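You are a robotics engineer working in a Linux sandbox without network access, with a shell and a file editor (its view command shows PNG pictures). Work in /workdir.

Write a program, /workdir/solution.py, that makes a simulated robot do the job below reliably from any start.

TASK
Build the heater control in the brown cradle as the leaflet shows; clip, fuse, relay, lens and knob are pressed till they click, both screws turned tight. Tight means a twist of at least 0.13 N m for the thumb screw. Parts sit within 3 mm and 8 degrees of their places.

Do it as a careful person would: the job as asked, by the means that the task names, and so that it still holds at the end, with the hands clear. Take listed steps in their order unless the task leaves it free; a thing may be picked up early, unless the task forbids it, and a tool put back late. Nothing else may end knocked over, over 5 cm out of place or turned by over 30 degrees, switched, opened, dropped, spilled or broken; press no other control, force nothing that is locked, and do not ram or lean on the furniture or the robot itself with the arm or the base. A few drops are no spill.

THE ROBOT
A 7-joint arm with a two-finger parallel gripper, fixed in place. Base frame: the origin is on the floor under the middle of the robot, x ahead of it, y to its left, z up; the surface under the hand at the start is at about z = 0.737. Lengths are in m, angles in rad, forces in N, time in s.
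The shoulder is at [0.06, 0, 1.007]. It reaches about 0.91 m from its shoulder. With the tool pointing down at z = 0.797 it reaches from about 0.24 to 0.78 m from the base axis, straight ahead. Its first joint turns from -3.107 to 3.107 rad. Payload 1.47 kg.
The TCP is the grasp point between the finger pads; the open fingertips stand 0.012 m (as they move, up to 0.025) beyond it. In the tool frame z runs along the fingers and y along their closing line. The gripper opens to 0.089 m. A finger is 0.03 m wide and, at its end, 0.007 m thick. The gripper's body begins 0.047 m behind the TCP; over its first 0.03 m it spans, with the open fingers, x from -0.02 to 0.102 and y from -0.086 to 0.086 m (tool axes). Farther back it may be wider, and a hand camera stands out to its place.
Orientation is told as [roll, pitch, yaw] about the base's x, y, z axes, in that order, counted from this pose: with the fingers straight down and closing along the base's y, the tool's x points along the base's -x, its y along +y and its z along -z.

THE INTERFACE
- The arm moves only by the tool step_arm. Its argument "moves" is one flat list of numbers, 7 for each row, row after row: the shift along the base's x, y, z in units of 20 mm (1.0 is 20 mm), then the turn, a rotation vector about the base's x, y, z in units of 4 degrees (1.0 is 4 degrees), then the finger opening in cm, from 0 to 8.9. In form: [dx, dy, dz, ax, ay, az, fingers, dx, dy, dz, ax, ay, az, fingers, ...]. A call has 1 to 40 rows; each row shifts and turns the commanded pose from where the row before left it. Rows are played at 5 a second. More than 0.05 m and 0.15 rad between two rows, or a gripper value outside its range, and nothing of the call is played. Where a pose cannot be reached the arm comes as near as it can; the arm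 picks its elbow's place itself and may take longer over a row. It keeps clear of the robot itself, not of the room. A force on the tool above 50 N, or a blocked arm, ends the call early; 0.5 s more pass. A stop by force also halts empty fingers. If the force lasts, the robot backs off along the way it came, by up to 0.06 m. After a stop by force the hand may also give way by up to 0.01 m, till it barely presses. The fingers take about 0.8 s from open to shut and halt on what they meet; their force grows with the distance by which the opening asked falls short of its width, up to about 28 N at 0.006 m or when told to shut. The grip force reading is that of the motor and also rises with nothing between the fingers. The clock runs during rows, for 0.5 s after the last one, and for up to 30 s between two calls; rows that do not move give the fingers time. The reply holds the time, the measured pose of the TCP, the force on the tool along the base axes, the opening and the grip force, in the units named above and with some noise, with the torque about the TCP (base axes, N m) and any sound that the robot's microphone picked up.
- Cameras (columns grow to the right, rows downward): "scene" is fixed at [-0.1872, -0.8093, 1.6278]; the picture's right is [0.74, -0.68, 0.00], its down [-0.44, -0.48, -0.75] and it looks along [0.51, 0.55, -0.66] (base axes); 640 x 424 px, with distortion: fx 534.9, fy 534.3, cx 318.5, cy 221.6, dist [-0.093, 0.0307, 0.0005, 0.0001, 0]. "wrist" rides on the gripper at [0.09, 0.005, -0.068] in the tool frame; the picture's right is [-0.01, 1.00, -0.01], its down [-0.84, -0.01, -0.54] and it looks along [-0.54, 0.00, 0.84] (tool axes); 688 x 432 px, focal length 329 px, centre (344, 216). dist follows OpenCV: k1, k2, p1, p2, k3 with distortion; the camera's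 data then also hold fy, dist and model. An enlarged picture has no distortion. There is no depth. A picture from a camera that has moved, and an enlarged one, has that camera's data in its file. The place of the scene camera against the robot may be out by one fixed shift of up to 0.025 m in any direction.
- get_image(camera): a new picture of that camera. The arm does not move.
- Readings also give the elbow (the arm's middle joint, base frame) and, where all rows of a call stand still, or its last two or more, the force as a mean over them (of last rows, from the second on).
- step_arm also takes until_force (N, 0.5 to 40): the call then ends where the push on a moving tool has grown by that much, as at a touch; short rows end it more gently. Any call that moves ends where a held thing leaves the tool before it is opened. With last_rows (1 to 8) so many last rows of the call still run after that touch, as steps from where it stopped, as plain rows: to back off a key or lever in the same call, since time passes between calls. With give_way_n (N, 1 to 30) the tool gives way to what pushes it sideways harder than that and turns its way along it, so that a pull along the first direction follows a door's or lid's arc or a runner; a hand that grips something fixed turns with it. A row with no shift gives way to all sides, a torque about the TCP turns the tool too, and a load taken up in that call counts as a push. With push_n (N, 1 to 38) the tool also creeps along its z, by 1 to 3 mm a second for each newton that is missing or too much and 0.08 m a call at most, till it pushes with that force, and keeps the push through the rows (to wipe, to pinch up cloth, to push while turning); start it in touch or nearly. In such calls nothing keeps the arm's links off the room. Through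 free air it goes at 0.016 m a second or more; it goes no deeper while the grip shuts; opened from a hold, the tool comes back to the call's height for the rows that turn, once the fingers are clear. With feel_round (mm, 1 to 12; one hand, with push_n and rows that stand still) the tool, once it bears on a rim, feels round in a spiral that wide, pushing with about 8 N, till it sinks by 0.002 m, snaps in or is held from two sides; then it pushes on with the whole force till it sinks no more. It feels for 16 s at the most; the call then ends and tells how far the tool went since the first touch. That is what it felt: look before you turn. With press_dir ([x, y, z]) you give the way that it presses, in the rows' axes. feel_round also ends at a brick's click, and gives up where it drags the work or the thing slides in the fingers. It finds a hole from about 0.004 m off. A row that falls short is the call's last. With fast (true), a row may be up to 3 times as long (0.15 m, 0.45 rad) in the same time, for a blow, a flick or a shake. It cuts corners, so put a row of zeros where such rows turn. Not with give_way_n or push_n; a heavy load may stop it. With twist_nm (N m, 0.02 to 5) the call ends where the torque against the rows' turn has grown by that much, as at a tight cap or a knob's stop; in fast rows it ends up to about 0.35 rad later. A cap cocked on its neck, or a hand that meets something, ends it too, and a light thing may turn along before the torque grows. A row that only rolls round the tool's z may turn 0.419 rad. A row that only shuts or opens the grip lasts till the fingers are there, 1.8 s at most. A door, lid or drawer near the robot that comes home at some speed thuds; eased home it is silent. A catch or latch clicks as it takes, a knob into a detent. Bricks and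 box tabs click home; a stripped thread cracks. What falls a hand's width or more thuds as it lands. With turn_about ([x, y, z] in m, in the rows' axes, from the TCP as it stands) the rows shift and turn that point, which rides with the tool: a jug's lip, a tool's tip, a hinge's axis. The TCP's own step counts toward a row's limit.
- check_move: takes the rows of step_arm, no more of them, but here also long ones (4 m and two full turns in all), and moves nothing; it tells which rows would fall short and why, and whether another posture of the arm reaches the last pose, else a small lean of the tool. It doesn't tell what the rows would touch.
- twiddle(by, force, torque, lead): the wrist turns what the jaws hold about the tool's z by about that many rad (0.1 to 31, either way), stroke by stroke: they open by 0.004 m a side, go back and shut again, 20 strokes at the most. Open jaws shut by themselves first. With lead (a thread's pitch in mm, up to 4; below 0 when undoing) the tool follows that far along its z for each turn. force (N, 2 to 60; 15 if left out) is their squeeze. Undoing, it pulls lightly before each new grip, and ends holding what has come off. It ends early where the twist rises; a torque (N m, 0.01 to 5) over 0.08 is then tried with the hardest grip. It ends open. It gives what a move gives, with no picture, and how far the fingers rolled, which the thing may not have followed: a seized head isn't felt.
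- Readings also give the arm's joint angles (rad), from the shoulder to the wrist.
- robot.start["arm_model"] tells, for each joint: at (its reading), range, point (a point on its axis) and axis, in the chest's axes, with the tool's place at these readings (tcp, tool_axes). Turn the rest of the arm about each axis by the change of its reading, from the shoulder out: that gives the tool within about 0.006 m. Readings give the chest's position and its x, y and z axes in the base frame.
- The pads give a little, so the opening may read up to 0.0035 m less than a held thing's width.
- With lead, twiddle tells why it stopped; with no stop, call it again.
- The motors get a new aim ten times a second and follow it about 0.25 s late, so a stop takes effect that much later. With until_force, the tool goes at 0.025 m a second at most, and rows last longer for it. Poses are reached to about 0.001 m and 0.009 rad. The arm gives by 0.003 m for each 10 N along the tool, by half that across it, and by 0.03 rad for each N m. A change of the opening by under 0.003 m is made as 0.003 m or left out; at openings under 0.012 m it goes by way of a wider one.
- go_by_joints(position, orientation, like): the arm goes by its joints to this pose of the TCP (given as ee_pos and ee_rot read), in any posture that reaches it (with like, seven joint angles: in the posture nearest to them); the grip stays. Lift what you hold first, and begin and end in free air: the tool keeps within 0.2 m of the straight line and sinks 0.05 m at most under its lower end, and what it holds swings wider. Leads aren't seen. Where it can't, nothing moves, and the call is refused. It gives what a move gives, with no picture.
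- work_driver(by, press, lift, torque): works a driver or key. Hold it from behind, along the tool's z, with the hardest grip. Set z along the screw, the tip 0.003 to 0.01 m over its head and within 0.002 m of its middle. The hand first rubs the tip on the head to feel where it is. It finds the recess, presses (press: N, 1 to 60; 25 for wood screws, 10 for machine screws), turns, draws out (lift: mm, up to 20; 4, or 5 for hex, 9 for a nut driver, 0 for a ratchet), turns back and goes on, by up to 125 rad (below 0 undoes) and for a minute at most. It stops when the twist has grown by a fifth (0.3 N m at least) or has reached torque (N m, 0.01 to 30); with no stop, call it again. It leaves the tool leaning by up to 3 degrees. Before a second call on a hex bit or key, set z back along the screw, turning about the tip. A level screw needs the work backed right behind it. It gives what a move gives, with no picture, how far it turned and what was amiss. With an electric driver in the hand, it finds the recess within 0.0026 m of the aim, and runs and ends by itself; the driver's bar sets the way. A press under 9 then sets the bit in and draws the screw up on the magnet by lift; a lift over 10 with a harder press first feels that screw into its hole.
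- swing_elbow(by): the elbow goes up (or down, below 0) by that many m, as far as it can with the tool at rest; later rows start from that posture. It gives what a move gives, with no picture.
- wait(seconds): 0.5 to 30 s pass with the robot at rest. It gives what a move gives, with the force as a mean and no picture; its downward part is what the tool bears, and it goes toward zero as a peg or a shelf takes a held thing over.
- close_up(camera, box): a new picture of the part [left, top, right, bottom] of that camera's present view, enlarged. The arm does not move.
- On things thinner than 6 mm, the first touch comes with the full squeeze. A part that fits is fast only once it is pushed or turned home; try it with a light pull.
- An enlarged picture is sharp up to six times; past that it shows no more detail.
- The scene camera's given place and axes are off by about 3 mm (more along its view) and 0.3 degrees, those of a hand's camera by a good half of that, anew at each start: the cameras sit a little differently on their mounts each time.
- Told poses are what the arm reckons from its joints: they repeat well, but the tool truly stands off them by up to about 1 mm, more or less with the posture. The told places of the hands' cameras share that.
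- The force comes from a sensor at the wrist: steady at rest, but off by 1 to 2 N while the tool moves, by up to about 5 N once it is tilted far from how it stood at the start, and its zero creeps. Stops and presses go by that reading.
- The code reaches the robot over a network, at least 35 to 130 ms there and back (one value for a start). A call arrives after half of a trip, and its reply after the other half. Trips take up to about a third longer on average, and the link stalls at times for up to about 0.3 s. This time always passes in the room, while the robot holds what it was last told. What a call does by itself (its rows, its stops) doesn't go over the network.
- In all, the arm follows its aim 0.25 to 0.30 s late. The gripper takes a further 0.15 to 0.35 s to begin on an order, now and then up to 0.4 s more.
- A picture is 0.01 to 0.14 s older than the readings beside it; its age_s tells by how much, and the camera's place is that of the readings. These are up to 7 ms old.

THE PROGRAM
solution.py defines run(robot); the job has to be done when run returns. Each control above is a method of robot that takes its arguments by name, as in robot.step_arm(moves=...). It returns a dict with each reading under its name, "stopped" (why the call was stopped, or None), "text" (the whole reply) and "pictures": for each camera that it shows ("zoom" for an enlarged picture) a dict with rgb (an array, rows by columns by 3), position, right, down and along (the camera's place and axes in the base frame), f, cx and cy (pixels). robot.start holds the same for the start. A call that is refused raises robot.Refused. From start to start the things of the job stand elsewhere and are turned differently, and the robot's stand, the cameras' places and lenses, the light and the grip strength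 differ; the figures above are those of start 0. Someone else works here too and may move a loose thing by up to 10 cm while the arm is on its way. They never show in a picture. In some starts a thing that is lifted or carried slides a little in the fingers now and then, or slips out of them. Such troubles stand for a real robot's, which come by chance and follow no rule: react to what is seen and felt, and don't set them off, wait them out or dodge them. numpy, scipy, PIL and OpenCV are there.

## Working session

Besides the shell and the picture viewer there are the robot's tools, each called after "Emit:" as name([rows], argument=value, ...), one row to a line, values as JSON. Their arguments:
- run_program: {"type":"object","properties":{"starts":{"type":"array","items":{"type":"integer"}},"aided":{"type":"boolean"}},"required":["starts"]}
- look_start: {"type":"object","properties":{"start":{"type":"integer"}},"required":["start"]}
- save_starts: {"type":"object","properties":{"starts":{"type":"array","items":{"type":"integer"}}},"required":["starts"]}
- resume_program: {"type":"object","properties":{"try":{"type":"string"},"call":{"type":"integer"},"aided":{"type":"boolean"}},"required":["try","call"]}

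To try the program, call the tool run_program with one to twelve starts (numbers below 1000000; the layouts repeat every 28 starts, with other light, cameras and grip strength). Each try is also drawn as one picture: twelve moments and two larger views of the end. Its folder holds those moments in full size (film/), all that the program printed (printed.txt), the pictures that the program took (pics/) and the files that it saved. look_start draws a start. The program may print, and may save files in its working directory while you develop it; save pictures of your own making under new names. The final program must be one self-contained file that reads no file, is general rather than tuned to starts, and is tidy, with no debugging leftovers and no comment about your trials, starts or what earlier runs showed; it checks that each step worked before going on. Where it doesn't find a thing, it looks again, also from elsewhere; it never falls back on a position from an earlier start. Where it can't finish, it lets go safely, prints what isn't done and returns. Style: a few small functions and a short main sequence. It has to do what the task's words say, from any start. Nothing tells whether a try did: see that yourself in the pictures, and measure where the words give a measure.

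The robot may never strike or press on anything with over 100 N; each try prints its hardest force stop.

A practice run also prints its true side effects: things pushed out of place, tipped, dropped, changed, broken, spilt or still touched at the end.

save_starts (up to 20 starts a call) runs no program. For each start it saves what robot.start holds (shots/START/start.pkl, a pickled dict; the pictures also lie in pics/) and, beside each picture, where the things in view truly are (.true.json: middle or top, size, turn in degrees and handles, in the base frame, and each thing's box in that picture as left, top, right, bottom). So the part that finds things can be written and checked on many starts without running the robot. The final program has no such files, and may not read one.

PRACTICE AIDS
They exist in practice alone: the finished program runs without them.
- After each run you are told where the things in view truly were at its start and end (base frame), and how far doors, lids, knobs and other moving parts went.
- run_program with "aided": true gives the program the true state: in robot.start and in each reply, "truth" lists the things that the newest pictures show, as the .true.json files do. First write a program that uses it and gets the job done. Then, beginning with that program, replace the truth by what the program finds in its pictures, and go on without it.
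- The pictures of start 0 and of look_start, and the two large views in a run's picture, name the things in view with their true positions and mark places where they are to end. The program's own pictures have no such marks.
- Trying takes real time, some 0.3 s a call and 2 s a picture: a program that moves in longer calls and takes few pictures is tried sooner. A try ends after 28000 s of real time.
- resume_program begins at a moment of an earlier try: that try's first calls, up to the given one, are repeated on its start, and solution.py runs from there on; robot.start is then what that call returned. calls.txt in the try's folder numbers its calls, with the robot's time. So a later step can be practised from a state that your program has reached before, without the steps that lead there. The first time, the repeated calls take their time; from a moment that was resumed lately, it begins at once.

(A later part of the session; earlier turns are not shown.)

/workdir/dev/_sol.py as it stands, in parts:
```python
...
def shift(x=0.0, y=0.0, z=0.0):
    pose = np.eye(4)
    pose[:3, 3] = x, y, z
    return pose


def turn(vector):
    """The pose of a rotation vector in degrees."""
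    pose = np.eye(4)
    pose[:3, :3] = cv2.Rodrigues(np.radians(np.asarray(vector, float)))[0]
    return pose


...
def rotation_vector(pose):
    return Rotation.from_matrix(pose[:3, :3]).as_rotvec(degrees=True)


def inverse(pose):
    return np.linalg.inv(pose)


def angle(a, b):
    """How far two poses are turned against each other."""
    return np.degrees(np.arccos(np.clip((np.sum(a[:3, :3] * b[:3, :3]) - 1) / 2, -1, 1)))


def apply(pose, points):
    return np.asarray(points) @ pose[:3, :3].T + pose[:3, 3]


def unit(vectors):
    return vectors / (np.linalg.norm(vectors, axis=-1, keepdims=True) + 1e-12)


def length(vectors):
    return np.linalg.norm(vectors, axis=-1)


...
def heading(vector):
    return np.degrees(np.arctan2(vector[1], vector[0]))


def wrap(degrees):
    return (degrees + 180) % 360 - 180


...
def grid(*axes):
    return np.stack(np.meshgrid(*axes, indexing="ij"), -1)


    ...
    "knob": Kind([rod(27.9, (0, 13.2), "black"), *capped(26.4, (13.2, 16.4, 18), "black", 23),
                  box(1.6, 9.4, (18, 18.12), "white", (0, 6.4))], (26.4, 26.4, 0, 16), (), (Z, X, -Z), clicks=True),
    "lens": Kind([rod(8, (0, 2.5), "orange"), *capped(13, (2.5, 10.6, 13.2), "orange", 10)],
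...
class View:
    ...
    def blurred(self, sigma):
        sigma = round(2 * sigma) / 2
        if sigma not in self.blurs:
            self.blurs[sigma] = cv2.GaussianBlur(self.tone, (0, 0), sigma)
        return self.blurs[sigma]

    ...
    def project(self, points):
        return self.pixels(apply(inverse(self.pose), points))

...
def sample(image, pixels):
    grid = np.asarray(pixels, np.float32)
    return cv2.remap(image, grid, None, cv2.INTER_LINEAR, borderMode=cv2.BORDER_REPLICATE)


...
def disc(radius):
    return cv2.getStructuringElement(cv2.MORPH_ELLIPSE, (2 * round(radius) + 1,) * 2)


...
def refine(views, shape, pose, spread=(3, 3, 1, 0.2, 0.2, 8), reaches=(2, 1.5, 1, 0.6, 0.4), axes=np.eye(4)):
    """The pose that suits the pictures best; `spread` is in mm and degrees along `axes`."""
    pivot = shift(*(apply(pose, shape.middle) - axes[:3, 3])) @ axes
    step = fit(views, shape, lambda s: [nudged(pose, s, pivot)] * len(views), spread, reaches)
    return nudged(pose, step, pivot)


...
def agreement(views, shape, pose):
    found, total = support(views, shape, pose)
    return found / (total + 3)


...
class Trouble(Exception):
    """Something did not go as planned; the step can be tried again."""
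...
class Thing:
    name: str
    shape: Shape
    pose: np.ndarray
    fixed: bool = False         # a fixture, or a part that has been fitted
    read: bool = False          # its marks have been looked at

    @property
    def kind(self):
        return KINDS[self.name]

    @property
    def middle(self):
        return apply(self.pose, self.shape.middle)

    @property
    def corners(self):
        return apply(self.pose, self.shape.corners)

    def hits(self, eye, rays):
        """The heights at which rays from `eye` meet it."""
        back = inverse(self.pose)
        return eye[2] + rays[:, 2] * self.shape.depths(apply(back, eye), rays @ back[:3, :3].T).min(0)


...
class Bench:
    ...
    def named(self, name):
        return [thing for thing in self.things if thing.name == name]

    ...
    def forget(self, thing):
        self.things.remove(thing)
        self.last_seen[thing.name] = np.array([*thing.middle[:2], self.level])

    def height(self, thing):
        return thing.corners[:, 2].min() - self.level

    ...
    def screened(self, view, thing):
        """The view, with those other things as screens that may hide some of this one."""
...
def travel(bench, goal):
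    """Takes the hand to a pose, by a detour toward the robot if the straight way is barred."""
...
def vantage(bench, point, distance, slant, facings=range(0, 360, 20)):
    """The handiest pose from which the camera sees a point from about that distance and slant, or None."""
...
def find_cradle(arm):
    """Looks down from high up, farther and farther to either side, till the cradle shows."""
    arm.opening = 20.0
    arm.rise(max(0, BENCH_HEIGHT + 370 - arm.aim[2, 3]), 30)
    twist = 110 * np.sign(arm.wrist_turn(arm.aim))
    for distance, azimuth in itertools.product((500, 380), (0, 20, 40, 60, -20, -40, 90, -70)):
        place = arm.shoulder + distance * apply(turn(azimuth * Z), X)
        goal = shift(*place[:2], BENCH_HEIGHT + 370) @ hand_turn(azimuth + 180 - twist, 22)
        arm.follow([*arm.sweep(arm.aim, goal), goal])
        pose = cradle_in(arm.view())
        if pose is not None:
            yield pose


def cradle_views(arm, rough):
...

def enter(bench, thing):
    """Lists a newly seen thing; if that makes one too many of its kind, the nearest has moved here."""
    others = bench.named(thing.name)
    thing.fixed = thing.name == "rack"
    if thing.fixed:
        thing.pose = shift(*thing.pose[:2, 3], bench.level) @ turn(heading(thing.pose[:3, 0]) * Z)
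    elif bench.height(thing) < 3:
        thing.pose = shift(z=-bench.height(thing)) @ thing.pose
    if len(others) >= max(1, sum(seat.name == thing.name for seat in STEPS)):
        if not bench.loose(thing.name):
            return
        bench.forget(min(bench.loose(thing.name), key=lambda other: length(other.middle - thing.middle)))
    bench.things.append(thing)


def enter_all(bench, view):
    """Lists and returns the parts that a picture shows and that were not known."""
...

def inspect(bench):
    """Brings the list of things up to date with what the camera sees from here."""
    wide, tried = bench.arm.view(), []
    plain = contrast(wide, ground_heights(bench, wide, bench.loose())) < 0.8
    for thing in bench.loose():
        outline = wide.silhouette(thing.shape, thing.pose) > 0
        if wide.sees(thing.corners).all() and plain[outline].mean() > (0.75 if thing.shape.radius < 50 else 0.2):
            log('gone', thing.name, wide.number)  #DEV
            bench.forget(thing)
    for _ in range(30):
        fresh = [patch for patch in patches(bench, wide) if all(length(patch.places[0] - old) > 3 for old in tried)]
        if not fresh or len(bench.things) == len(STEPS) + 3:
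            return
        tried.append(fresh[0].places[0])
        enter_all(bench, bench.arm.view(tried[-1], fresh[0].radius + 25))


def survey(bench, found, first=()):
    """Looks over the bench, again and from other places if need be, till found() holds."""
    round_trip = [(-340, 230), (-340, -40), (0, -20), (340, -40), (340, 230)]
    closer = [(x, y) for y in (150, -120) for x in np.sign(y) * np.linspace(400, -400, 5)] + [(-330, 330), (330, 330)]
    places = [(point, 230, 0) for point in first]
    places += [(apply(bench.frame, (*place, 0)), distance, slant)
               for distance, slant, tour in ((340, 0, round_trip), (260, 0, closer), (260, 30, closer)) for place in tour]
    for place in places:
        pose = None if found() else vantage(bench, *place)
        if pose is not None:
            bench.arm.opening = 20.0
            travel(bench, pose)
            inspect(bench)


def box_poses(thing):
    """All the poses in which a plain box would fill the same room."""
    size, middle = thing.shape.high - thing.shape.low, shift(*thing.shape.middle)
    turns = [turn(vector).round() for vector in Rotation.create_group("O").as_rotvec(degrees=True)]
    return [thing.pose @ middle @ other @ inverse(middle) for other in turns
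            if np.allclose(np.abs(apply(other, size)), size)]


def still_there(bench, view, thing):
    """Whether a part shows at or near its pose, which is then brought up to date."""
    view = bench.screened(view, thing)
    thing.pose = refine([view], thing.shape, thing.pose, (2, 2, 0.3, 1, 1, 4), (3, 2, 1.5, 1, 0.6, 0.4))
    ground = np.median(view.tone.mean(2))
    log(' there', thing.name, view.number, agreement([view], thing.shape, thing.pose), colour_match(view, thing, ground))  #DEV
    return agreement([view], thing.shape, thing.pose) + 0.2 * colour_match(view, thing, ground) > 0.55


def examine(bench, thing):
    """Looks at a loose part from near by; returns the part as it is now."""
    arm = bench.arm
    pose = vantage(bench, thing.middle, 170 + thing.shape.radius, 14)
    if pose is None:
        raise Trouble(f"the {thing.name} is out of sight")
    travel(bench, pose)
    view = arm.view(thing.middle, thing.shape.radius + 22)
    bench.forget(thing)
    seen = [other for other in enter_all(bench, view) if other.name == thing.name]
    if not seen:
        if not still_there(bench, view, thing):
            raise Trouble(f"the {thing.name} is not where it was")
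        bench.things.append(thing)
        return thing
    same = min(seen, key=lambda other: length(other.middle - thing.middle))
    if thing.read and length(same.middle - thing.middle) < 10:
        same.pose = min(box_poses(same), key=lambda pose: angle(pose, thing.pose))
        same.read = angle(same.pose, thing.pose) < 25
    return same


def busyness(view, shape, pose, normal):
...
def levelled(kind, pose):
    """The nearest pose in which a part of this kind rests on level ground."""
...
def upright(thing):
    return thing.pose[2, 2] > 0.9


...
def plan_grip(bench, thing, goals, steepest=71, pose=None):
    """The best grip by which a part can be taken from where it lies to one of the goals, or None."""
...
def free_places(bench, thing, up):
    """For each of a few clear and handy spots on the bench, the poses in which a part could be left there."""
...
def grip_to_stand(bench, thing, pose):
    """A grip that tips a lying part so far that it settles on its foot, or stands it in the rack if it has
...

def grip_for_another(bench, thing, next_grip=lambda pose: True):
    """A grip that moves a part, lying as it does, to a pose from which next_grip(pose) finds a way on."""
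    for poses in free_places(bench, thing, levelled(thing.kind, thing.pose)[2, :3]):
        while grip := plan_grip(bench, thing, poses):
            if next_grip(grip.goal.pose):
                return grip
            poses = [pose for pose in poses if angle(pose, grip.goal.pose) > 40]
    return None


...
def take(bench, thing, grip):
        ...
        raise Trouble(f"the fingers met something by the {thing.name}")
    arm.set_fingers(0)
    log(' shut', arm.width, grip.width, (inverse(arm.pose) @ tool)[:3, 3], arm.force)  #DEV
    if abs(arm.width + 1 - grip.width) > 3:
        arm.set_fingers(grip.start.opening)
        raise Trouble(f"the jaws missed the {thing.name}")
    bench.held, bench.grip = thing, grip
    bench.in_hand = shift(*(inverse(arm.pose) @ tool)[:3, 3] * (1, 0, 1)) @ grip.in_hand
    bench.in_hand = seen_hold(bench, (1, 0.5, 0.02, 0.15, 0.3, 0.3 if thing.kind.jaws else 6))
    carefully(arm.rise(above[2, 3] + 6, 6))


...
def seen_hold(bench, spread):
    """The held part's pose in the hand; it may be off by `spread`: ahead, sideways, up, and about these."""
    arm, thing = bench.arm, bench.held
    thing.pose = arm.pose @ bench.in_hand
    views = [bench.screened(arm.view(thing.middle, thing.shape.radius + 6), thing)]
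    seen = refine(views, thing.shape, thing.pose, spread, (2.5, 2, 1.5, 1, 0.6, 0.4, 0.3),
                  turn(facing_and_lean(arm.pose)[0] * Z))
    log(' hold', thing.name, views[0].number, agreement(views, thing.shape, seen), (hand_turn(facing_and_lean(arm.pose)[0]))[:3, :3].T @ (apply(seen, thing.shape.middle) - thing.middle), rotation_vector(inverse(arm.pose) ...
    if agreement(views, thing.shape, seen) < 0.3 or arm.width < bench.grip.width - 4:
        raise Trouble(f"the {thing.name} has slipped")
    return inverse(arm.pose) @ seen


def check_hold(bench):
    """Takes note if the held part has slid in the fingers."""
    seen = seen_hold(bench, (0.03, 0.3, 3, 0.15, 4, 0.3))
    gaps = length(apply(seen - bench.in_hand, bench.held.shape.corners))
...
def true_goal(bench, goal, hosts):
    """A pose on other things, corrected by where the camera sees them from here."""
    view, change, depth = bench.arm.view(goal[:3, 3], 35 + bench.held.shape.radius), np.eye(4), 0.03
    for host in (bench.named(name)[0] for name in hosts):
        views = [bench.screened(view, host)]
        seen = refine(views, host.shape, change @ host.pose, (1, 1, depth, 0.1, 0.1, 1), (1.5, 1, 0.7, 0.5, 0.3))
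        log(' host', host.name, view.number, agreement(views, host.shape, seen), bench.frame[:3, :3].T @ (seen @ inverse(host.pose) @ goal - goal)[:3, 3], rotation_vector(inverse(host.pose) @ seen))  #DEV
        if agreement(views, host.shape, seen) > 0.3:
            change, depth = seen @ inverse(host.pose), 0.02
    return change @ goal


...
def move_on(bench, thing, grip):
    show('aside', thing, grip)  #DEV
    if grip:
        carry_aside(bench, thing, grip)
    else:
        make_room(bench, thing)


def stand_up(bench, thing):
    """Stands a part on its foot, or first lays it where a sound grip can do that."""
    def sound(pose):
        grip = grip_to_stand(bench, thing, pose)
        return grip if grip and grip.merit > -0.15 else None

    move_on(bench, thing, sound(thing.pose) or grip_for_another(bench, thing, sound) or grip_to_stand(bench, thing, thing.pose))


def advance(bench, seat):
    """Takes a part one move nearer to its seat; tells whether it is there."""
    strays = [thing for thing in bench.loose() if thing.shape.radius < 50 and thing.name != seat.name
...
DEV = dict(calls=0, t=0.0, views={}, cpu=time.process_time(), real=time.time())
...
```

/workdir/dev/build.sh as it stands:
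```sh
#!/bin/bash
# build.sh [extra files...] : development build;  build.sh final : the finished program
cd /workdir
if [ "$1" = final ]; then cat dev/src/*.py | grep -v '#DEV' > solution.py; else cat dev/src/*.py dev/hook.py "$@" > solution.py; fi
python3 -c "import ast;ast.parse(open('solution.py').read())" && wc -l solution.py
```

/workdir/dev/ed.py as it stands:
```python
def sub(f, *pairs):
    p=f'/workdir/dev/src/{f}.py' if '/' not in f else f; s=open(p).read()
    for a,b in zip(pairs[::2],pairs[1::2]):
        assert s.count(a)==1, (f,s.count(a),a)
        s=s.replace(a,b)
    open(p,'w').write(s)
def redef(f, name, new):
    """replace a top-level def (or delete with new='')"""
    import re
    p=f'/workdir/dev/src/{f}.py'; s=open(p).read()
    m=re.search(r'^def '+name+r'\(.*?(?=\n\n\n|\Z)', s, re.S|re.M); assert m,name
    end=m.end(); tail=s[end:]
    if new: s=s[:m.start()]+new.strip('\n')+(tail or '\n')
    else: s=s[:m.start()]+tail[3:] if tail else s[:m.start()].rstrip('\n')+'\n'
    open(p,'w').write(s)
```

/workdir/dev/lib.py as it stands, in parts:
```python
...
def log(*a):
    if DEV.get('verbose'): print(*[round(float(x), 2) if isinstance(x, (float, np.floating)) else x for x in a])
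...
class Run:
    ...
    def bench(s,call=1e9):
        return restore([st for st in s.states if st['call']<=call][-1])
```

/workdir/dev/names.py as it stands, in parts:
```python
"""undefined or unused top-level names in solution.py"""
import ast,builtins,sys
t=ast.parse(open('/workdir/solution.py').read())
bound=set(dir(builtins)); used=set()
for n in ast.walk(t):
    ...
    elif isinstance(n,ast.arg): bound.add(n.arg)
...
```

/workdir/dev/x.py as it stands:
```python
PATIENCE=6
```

View /workdir/pics/m.png

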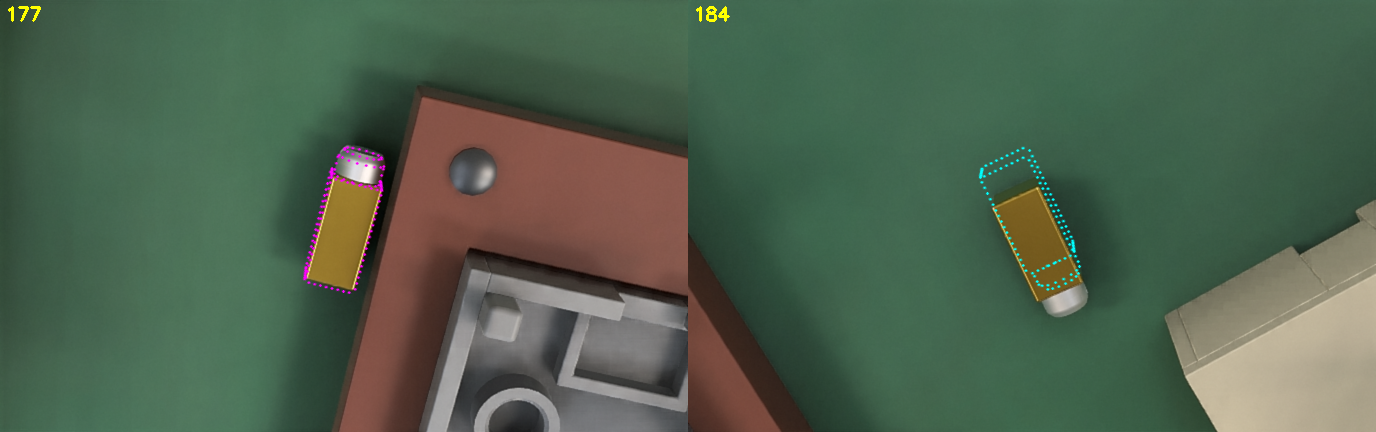

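```bash
cd /workdir/dev; cat > e1.py <<'E'
from ed import *
sub('g_search','''    if thing.fixed:
        thing.pose = shift(*thing.pose[:2, 3], bench.level) @ turn(heading(thing.pose[:3, 0]) * Z)
    elif bench.height(thing) < 3:
        thing.pose = shift(z=-bench.height(thing)) @ thing.pose
''','''    if thing.fixed or bench.height(thing) < 3:
        rest_on_bench(bench, thing)
''','''def enter(bench, thing):''','''def rest_on_bench(bench, thing):
    thing.pose = levelled(thing.kind, thing.pose)
    thing.pose = shift(z=-bench.height(thing)) @ thing.pose


def enter(bench, thing):''','''def survey(bench''','''def measure_rack(bench, rack):
    """Fits the rack to pictures from several sides, as its holes have to be hit."""
    views = []
    for facing in (0, 120, 240):
        pose = vantage(bench, rack.middle, 230, 14, range(facing, facing + 100, 20))
        if pose is not None:
            travel(bench, pose)
            views.append(bench.screened(bench.arm.view(rack.middle, rack.shape.radius), rack))
    poses = [refine(views, rack.shape, rack.pose @ turn(yaw * Z), (8, 8, 0.02, 0.02, 0.02, 5), (8, 6, 4, 3, 2, 1, 0.6))
             for yaw in (0, 180)]
    rack.pose, rack.read = max(poses, key=lambda pose: agreement(views, rack.shape, pose)), True
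    log('rack', views[0].number, [round(agreement(views, rack.shape, pose), 2) for pose in poses], (inverse(bench.frame) @ rack.pose)[:3, 3] / bench.scale, rotation_vector(inverse(bench.frame) @ rack.pose))  #DEV
    if agreement(views, rack.shape, rack.pose) < 0.45:
        bench.forget(rack)


def survey(bench''','''            inspect(bench)
''','''            inspect(bench)
            for rack in bench.named("rack"):
                if not rack.read:
                    measure_rack(bench, rack)
''','''def still_there(''','''def read_pointer(view, knob):
    """Turns the knob's pose about its axis so that its white line lies on the one in the picture."""
    cells = grid(*[np.linspace(-0.8, 0.8, 161) * knob.shape.high[0]] * 2, knob.shape.high[2])[:, :, 0]
    top = sample(view.blurred(1.0).mean(2), view.project(apply(knob.pose, cells)))
    thin = cv2.morphologyEx(top, cv2.MORPH_TOPHAT, disc(11)) * (length(cells[..., :2]) < 0.8 * knob.shape.high[0])
    labels = cv2.connectedComponents(np.uint8(thin > thin.max() / 3))[1]
    line = cells[labels == 1 + np.bincount(labels.ravel(), thin.ravel(), 2)[1:].argmax(), :2]
    if len(line) < 100:
        raise Trouble("the knob's pointer is not to be seen")
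    _, spread, (along, _) = np.linalg.svd(line - line.mean(0), full_matrices=False)
    outward = along @ unit(line.mean(0))
    log(' pointer', view.number, len(line), spread, outward, wrap(heading(along * outward) - 90))  #DEV
    if spread[0] < 2.5 * spread[1] or abs(outward) < 0.9:
        raise Trouble("the knob's pointer is not to be seen")
    knob.pose = knob.pose @ turn((heading(along * outward) - 90) * Z)


def still_there(''')
sub('e_bench','# its marks have been looked at','# it has been looked at from several sides')
redef('g_search','examine','''
def examine(bench, thing):
    """Looks at a loose part from near by; returns the part as it is now."""
    pose = vantage(bench, thing.middle, 170 + thing.shape.radius, 14)
    bench.forget(thing)
    if pose is None:
        raise Trouble(f"the {thing.name} is out of sight")
    travel(bench, pose)
    view = bench.arm.view(thing.middle, thing.shape.radius + 22)
    seen = [other for other in enter_all(bench, view) if other.name == thing.name]
    same = min(seen, key=lambda other: length(other.middle - thing.middle), default=thing)
    if not seen:
        if not still_there(bench, view, thing):
            raise Trouble(f"the {thing.name} is not where it was")
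        bench.things.append(thing)
    elif thing.read and length(same.middle - thing.middle) < 10:
        same.pose = min(box_poses(same), key=lambda pose: angle(pose, thing.pose))
        same.read = angle(same.pose, thing.pose) < 25
    if same.name == "knob" and upright(same):
        read_pointer(view, same)
    return same
''')
sub('g_search','''    bench.forget(thing)
    if pose is None:
        raise Trouble(f"the {thing.name} is out of sight")
    travel(bench, pose)
''','''    if pose is not None:
        travel(bench, pose)
    bench.forget(thing)
''')
sub('i_handle','''    if agreement(views, thing.shape, seen) < 0.3 or arm.width < bench.grip.width - 4:
        raise Trouble(f"the {thing.name} has slipped")
    return inverse(arm.pose) @ seen
''','''    if agreement(views, thing.shape, seen) < 0.3 or arm.width < bench.grip.width - 4:
        raise Trouble(f"the {thing.name} has slipped")
    thing.pose = seen
    if thing.name == "knob" and upright(thing):
        with contextlib.suppress(Trouble):
            read_pointer(views[0], thing)
    return inverse(arm.pose) @ thing.pose
''','(1, 0.5, 0.02, 0.15, 0.3, 0.3 if thing.kind.jaws else 6)','(1, 0.5, 0.02, 0.15, 0.3, 0.3)','(1.5, 1, 0.7, 0.5, 0.3))','(2, 1.5, 1, 0.7, 0.5, 0.3))')
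sub('b_kit','(26.4, 26.4, 0, 16)','(27.6, 27.6, 0, 16)')
redef('j_main','stand_up','''
def stand_up(bench, thing):
    """Stands a part on its foot, or first lays it where a sounder grip can do that."""
    def sound(least, pose):
        grip = grip_to_stand(bench, thing, pose)
        return grip if grip and grip.merit > least else None

    grips = (sound(least, thing.pose) or grip_for_another(bench, thing, functools.partial(sound, least))
             for least in (-0.15, -0.5, -np.inf))
    move_on(bench, thing, next(filter(None, grips), None))
''')
redef('h_grip','grip_for_another','''
def grips_aside(bench, thing):
    """Grips that move a part, lying as it does, to clear spots and turn it in various ways."""
    for poses in free_places(bench, thing, levelled(thing.kind, thing.pose)[2, :3]):
        while grip := plan_grip(bench, thing, poses):
            yield grip
            poses = [pose for pose in poses if angle(pose, grip.goal.pose) > 40]


def grip_for_another(bench, thing, next_grip=lambda pose: True):
    """A grip that moves a part to a pose from which next_grip(pose) finds a way on, or None."""
    return next((grip for grip in itertools.islice(grips_aside(bench, thing), 10) if next_grip(grip.goal.pose)), None)
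''')
sub('/workdir/dev/sm',"        if t.startswith('put')","        if t.startswith('rack'): out.append(re.sub(r'np.float64|[()]','',re.sub(' +',' ',t)))\n        if t.startswith('put')")
E
python3 e1.py; cat > t3.py <<'E'
from lib import *
DEV['verbose']=1
for run,ns in (('031_start0',(702,704,708)),('028_start2',(691,693,697))):
    r=Run(run); b=r.bench(ns[0]); k=b.named('knob')[0]
    for n in ns:
        v=r.view(n); k.pose=refine([v],k.shape,k.pose,(3,3,.02,.1,.1,.1),(4,3,2,1,.6)); read_pointer(v,k)
    n=max(r.views); k=r.bench().named('knob')[0]
    try: read_pointer(r.view(n),k)
    except Trouble as t: print(t)
E
python3 t3.py; ./build.sh dev/x.py; python3 names.py
```

```text
 pointer 702 904 [81.02 16.42] -1.0 172.33
 pointer 704 859 [79.22 15.22] 1.0 0.11
 pointer 708 861 [78.75 15.37] 1.0 0.17
 pointer 731 842 [79.37 14.61] 1.0 -122.72
 pointer 691 917 [82.71 17.08] 1.0 0.28
 pointer 693 807 [76.62 14.28] 1.0 0.17
 pointer 697 689 [70.37 11.55] 1.0 -0.25
 pointer 724 226 [12.2  7.4] -0.17 159.39
the knob's pointer is not to be seen
1939 solution.py
undefined set() unused {'sys', 'os', '_', '__init__', 'pose_key', 'run'}
```

Emit:
run_program(starts=[1,4,5,6])

```text
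start 1: the program ran to its end; ended at 1376 s after 856 calls; force stops 0; side effects: hc screw0 is still touched; picture: runs/032_start1/film.png
truly, at the start (base frame, m): grey chassis middle [0.819, 0.216, 0.764], turned -165.0 degrees; ceramic terminal block middle [0.13, 0.414, 0.751], turned 168.0 degrees; brass terminal middle [0.69, -0.033, 0.755], turned 91.0 degrees; brass terminal middle [0.335, 0.136, 0.755], turned -34.0 degrees; brass terminal middle [0.371, 0.102, 0.755], turned -170.0 degrees; bimetal cut-out middle [0.459, 0.412, 0.754], turned 20.0 degrees; yellow capacitor middle [0.377, 0.65, 0.754], turned -158.0 degrees; cord grommet middle [0.163, 0.363, 0.754], turned 26.0 degrees; cord grommet middle [0.337, 0.167, 0.754], turned -44.0 degrees; neon lamp middle [0.482, 0.462, 0.758], turned -57.0 degrees; white cam spindle middle [0.202, 0.316, 0.772], turned -125.0 degrees; green reset plunger middle [0.563, 0.094, 0.775], turned -47.0 degrees; cream cover middle [0.285, 0.522, 0.759], turned 116.0 degrees; copper saddle clip middle [0.427, 0.504, 0.751], turned 149.0 degrees; red fuse carrier middle [0.113, 0.515, 0.75], turned -11.0 degrees; blue relay middle [0.261, 0.4, 0.754], turned 25.0 degrees
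truly, at the end (base frame, m): grey chassis middle [0.435, 0.31, 0.771], turned -47.0 degrees; ceramic terminal block middle [0.396, 0.352, 0.762], turned 133.0 degrees; cord grommet middle [0.368, 0.382, 0.765], turned 133.0 degrees; white cam spindle middle [0.469, 0.274, 0.783], turned -176.0 degrees; green reset plunger middle [0.37, 0.355, 0.778], turned -12.0 degrees; cream cover middle [0.435, 0.31, 0.779], turned -47.0 degrees; thumb screw middle [0.397, 0.38, 0.801], turned -34.0 degrees; thumb screw middle [0.662, 0.157, 0.754], turned 69.0 degrees; amber lens middle [0.616, 0.253, 0.752], turned 91.0 degrees; dial knob middle [0.318, 0.25, 0.754], turned -92.0 degrees; heater control leaflet middle [0.651, 0.541, 0.876], turned -47.0 degrees
cover: the cover does not go in
cover: the cover does not go in
cover: the cover does not go in
screw: the screw has slipped
screw: the arm stopped on its way (stopped in row 3: the held thing left the tool; the commanded pose is now the measured one)
screw: the screw does not go in
<run_path>.Trouble: the screw does not go in

start 4: the program ran to its end; ended at 1449 s after 722 calls; force stops 0; side effects: none; picture: runs/032_start4/film.png
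truly, at the start (base frame, m): grey chassis middle [0.274, 0.715, 0.761], turned 84.0 degrees; ceramic terminal block middle [0.153, 0.577, 0.749], turned 175.0 degrees; brass terminal middle [0.584, 0.459, 0.753], turned -74.0 degrees; brass terminal middle [0.365, 0.386, 0.753], turned 152.0 degrees; brass terminal middle [0.548, 0.532, 0.753], turned -72.0 degrees; bimetal cut-out middle [0.326, 0.464, 0.752], turned 25.0 degrees; yellow capacitor middle [0.092, 0.517, 0.752], turned 149.0 degrees; cord grommet middle [0.195, 0.622, 0.752], turned 0.0 degrees; cord grommet middle [0.006, 0.603, 0.752], turned -128.0 degrees; neon lamp middle [0.652, 0.125, 0.755], turned -107.0 degrees; white cam spindle middle [0.259, 0.411, 0.768], turned 160.0 degrees; green reset plunger middle [0.57, 0.267, 0.771], turned -41.0 degrees; cream cover middle [0.646, 0.34, 0.756], turned 98.0 degrees; copper saddle clip middle [0.201, 0.539, 0.749], turned 107.0 degrees; red fuse carrier middle [0.534, 0.489, 0.748], turned 127.0 degrees; blue relay middle [0.211, 0.473, 0.752], turned -122.0 degrees
truly, at the end (base frame, m): grey chassis middle [0.422, 0.473, 0.767], turned -41.0 degrees; cord grommet middle [0.488, 0.416, 0.761], turned -42.0 degrees; green reset plunger middle [0.36, 0.507, 0.773], turned 126.0 degrees; cream cover middle [0.422, 0.473, 0.774], turned -41.0 degrees; thumb screw middle [0.462, 0.415, 0.789], turned 139.0 degrees; thumb screw middle [0.381, 0.532, 0.789], turned 26.0 degrees; amber lens middle [0.482, 0.439, 0.791], turned -138.0 degrees; dial knob middle [0.455, 0.444, 0.799], turned -41.0 degrees
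fuse: the fuse has moved
fuse: the fuse is not where it was
grommet: the grommet is not where it was
ALL DONE

start 5: the program ran to its end; ended at 232 s after 147 calls; force stops 0; side effects: the hand isn't clear of hc block; picture: runs/032_start5/film.png
truly, at the start (base frame, m): grey chassis middle [0.724, 0.323, 0.758], turned -110.0 degrees; ceramic terminal block middle [0.566, 0.283, 0.746], turned -95.0 degrees; brass terminal middle [0.355, -0.285, 0.75], turned -46.0 degrees; brass terminal middle [0.335, -0.031, 0.75], turned 71.0 degrees; brass terminal middle [0.557, -0.318, 0.75], turned 72.0 degrees; bimetal cut-out middle [0.608, 0.07, 0.748], turned -139.0 degrees; yellow capacitor middle [0.621, 0.184, 0.749], turned 179.0 degrees; cord grommet middle [0.457, -0.077, 0.748], turned -28.0 degrees; cord grommet middle [0.473, 0.059, 0.748], turned 86.0 degrees; white cam spindle middle [0.442, 0.287, 0.767], turned 5.0 degrees; green reset plunger middle [0.484, -0.267, 0.77], turned -89.0 degrees; cream cover middle [0.698, -0.394, 0.753], turned 163.0 degrees; copper saddle clip middle [0.601, -0.016, 0.745], turned -78.0 degrees; red fuse carrier middle [0.403, 0.184, 0.744], turned 117.0 degrees; blue relay middle [0.411, 0.231, 0.748], turned -90.0 degrees; thumb screw middle [0.38, -0.172, 0.748], turned -104.0 degrees
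truly, at the end (base frame, m): grey chassis middle [0.535, -0.021, 0.765], turned -89.0 degrees; ceramic terminal block middle [0.622, 0.277, 0.746], turned -94.0 degrees; brass terminal middle [0.355, -0.285, 0.75], turned -46.0 degrees; brass terminal middle [0.335, -0.031, 0.75], turned 71.0 degrees; brass terminal middle [0.557, -0.318, 0.75], turned 72.0 degrees; bimetal cut-out middle [0.608, 0.07, 0.748], turned -139.0 degrees; yellow capacitor middle [0.621, 0.184, 0.749], turned 179.0 degrees; cord grommet middle [0.457, -0.077, 0.748], turned -28.0 degrees; cord grommet middle [0.473, 0.059, 0.748], turned 86.0 degrees; white cam spindle middle [0.442, 0.287, 0.767], turned 5.0 degrees; green reset plunger middle [0.484, -0.267, 0.77], turned -89.0 degrees; cream cover middle [0.698, -0.394, 0.753], turned 163.0 degrees; copper saddle clip middle [0.601, -0.016, 0.745], turned -78.0 degrees; red fuse carrier middle [0.403, 0.184, 0.744], turned 117.0 degrees; blue relay middle [0.411, 0.231, 0.748], turned -90.0 degrees; thumb screw middle [0.38, -0.172, 0.748], turned -104.0 degrees
block: the jaws missed the block
block: the jaws missed the block
block: the jaws missed the block
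block: the jaws missed the block
block: the jaws missed the block
block: the jaws missed the block
<run_path>.Trouble: the jaws missed the block

start 6: the program ran to its end; ended at 1238 s after 704 calls; force stops 0; side effects: none; picture: runs/032_start6/film.png
truly, at the start (base frame, m): grey chassis middle [0.353, 0.637, 0.752], turned -144.0 degrees; ceramic terminal block middle [0.444, 0.511, 0.741], turned -78.0 degrees; brass terminal middle [0.727, 0.127, 0.745], turned -46.0 degrees; brass terminal middle [0.501, 0.193, 0.745], turned -168.0 degrees; brass terminal middle [0.757, 0.074, 0.745], turned 75.0 degrees; bimetal cut-out middle [0.266, 0.538, 0.744], turned -157.0 degrees; yellow capacitor middle [0.311, 0.476, 0.744], turned 134.0 degrees; cord grommet middle [0.438, 0.17, 0.744], turned 17.0 degrees; neon lamp middle [0.404, 0.37, 0.747], turned -48.0 degrees; white cam spindle middle [0.181, 0.521, 0.76], turned 64.0 degrees; green reset plunger middle [0.637, 0.097, 0.763], turned -51.0 degrees; cream cover middle [0.826, 0.12, 0.748], turned 111.0 degrees; copper saddle clip middle [0.187, 0.586, 0.741], turned 108.0 degrees; red fuse carrier middle [0.279, 0.414, 0.74], turned 70.0 degrees; blue relay middle [0.581, 0.552, 0.744], turned 4.0 degrees; thumb screw middle [0.715, 0.297, 0.744], turned 68.0 degrees
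truly, at the end (base frame, m): grey chassis middle [0.523, 0.324, 0.758], turned -50.0 degrees; cord grommet middle [0.58, 0.257, 0.753], turned -50.0 degrees; cream cover middle [0.523, 0.323, 0.766], turned -50.0 degrees; thumb screw middle [0.493, 0.388, 0.781], turned 76.0 degrees; thumb screw middle [0.617, 0.22, 0.744], turned -122.0 degrees; amber lens middle [0.628, 0.227, 0.742], turned 16.0 degrees; dial knob middle [0.604, 0.391, 0.744], turned -40.0 degrees
screw: the arm stopped on its way (stopped in row 9: the held thing left the tool; the commanded pose is now the measured one)
screw: the screw is not where it was
screw: the arm stopped on its way (stopped in row 5: the held thing left the tool; the commanded pose is now the measured one)
screw: no screw is to be seen
<run_path>.Trouble: no screw is to be seen
```

```bash
cd /workdir/dev && ls && ./sm '032*' && wc -l src/*.py && cat x.py hook.py
```

```text
_sol.py
build.sh
e1.py
ed.py
exp1.py
explore_lib.py
hook.py
lg
lib.py
m1.py
m2.py
m3.py
m4.py
m5.py
m6.py
measure.py
mont.py
names.py
o1
o2
sm
src
sv.py
t1.py
t2.py
t3.py
test_plan.py
tx
x.py
032_start1 t1376 c79 r1272 rack 54 [0.74, 0.49] [250.95 -74.38 -0.03] [ 0. -0. -0.03]|chas (0.0)|bloc (0.1)|term x3(-0.1)|term (0.4)|term (-0.4)|cut- (-0.1)|clip p p (1.3) P19(-0.4)|capa (-0.2)|rela p (1.4) P28(-0.0)|fuse p (0.8) P6(-0.2)|grom (2.8) P14(-0.6)|grom (2.0) P11(-0.2)|plun x2(0.2)|spin (-0.0)|lamp (-1.5)|cove <569 cover does not go in> x27r p <649 cover does not go in> x27r p <732 cover does not go in> x27r p (0.3)|scre p <781 screw has slipped> <782 arm stopped on its way (stopped in r> <856 screw does not go in> !!<run_path>.Trouble: the screw does not go in
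032_start4 t1445 c125 r1366 rack 58 [0.78, 0.54] [280.91 -83.37 -0.04] [ 0. -0.02 -0.05] FOUND 19 of 20|chas (0.2)|bloc (-0.1)|term (0.0)|term (0.0)|term (-0.2)|cut- (0.0)|clip p (1.0) P11(0.4)|capa (2.4) P1(0.3)|rela p (3.1) P25(0.3)|fuse <360 fuse has moved> <362 fuse is not where it was> p x2(1.2) P14(0.4)|grom <432 grommet is not where it was> (2.4) P20(0.2)|grom (2.2) P12(0.3)|plun (0.8)|spin (-0.3)|lamp (-0.2)|cove (0.6)|scre r (6.2)|scre r (6.0)|lens (0.4) P22(0.5)|knob (1.1) P33(0.0) seat[1.0, 0.8, -0.1, 0.9]
032_start5 t232 c42 r180 rack 54 [0.54, 0.34] [251.17 -75.21 -0.02] [ 0.01 0. -0.29]|chas (2.2) P0(-1.7) seat[0.1, 0.1, -1.7, 0.1]|bloc <107 jaws missed the block> <115 jaws missed the block> <123 jaws missed the block> <131 jaws missed the block> <139 jaws missed the block> <147 jaws missed the block> !!<run_path>.Trouble: the jaws missed the block
032_start6 t1236 c115 r1061 rack 62 [0.84, 0.59] [280.63 -83.06 -0.04] [ 0.01 -0.01 -0. ]|chas p (0.1)|bloc x2(-0.0)|term (-0.2)|term (-0.2)|term (0.1)|cut- x3(3.1) P2(-0.5)|clip p (0.8) P22(-0.7)|capa (0.1)|rela p p (3.0) P30(-0.3)|fuse p p (0.8) P5(-0.4)|grom (2.5) P13(-0.5)|grom p (2.7) P14(-0.2)|plun x2(-0.3)|spin (-0.1)|lamp (0.1)|cove D (-0.2)|scre r <559 arm stopped on its way (stopped in r> <561 screw is not where it was> <571 arm stopped on its way (stopped in r> p r x3(6.2)|scre <704 crew is to be seen> !!<run_path>.Trouble: no screw is to be seen
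  226 src/a_geometry.py
  119 src/b_kit.py
  160 src/c_vision.py
  171 src/d_arm.py
  187 src/e_bench.py
  127 src/f_setup.py
  322 src/g_search.py
  173 src/h_grip.py
  268 src/i_handle.py
  103 src/j_main.py
 1856 total
PATIENCE=6


# ---- development hook
import pickle, time, os, sys, traceback
np.set_printoptions(precision=2, suppress=True, linewidth=220)
DEV = dict(calls=0, t=0.0, views={}, cpu=time.process_time(), real=time.time())
def log(*a):
    with open('log.txt', 'a') as f:
        print(f"[{DEV['calls']} t{DEV['t']:.0f} c{time.process_time()-DEV['cpu']:.0f} r{time.time()-DEV['real']:.0f}]",
              *[round(float(x), 2) if isinstance(x, (float, np.floating)) else x for x in a], file=f)
_call = Arm.call
def _devcall(self, name, **k):
    r = _call(self, name, **k)
    DEV['calls'] += 1; DEV['t'] = r.get('time', DEV['t'])
    if 'heard' in r['text']: log('   HEARD', r['text'].split('heard')[1].split('\n')[0])
    if 'truth' in r: DEV['truth'] = r['truth']
    with open('text.txt', 'a') as f:
        print(f"=== {DEV['calls']} {name}", {a: b for a, b in k.items() if a != 'moves'}, len(k.get('moves', ())) // 7, '\n', r['text'], file=f)
    return r
Arm.call = _devcall
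_view = Arm.view
def _devview(self, *a, **k):
    v = _view(self, *a, **k); v.number = DEV['calls']
    with open('views.pkl', 'ab') as f: pickle.dump((DEV['calls'], v.focal, v.centre, v.pose, self.pose, self.width), f)
    return v
Arm.view = _devview
def save(bench, tag=''):
    a = bench.arm
    st = dict(call=DEV['calls'], tag=tag, frame=bench.frame, scale=bench.scale, aim=a.aim, opening=a.opening, correction=a.correction,
              shoulder=a.shoulder, lens=(a.lens.focal, a.lens.centre, a.lens.size, a.lens.pose), width=a.width, pose=a.pose, joints=a.joints,
              things=[dict({k: v for k, v in t.__dict__.items() if k != 'shape'}, size=t.shape.high[0], held=t is bench.held) for t in bench.things], in_hand=bench.in_hand, goal=DEV.get('goal'), last_seen=bench.last_seen,
              grip=bench.grip and dict(bench.grip.__dict__, start=bench.grip.start.__dict__, goal=bench.grip.goal.__dict__))
    with open('states.pkl', 'ab') as f: pickle.dump(st, f)
    log('SAVE', tag)
def load_all(path):
    out = []
    with open(path, 'rb') as f:
        while f.peek(1): out.append(pickle.load(f))
    return out
def restore(st, robot=None):
    a = Arm.__new__(Arm); a.robot, a.clicked = robot, False
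    a.aim, a.opening, a.correction, a.shoulder, a.width, a.pose, a.joints = (st[k] for k in ('aim', 'opening', 'correction', 'shoulder', 'width', 'pose', 'joints'))
    f, c, size, p = st['lens']
    a.lens = View(dict(rgb=np.zeros((size[1], size[0], 3), np.uint8), f=f, cx=c[0] + .5, cy=c[1] + .5), p)
    if robot: a.note(robot.start)
    b = Bench(a, st['frame'], st['scale']); b.in_hand = st['in_hand']
    DEV['goal'] = st.get('goal'); b.last_seen = st.get('last_seen', {})
    if st.get('grip'): g = st['grip']; b.grip = Grip(**dict(g, start=Station(**g['start']), goal=Station(**g['goal'])))
    for d in st['things'][1:]:
        d = dict(d); size, held = d.pop('size'), d.pop('held')
        t = Thing(shape=Shape(LEAFLET, size / 200) if d['name'] == 'leaflet' else b.shapes[d['name']], **{k: v for k, v in d.items() if k in Thing.__dataclass_fields__})
        b.things.append(t)
        if held: b.held = t
    return b
def show(tag, thing, g):
    if g is None: return log(tag, thing.name, 'NONE')
    d = lambda s: f"f/l {np.array(facing_and_lean(s.pose @ inverse(g.in_hand))).round()} lift {s.lift:.1f} gap {s.opening - g.width:.0f} tw {s.twist:.0f}"
    log(tag, thing.name, f'merit {g.merit:.2f} w {g.width:.1f} mid', apply(g.in_hand, thing.shape.middle).round(1), '|', d(g.start), '|', d(g.goal))
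RESUME = None
def begin(robot):
    if robot.start['time'] > 1:
        run_dir, call = RESUME
        bench = restore([s for s in load_all(f'/workdir/runs/{run_dir}/states.pkl') if s['call'] == call][-1], robot)
        DEV['calls'] = call; save(bench, 'resumed')
        return bench
    bench = meet_bench(Arm(robot)); save(bench, 'met')
    survey(bench, lambda: len(bench.things) == len(STEPS) + 3)
    log('FOUND', len(bench.things) - 3, 'of', len(STEPS), [t.name for t in bench.loose() if not upright(t)])
    return bench
LAST = 99; PATIENCE = 1
def patience(trouble):
    log('TROUBLE', trouble); DEV['troubles'] = DEV.get('troubles', 0) + 1
    if DEV['troubles'] >= PATIENCE or 'to be seen' in str(trouble): raise trouble
def run(robot):
    try:
        bench = begin(robot)
        for seat in STEPS[sum(t.fixed for t in bench.things) - 3:LAST]:
            save(bench, f'before {seat.name}')
            fit_part(bench, seat)
        save(bench, 'end'); print('ALL DONE'); withdraw(bench.arm, bench)
    except Exception:
        log(traceback.format_exc()); print(traceback.format_exc().splitlines()[-1])
```

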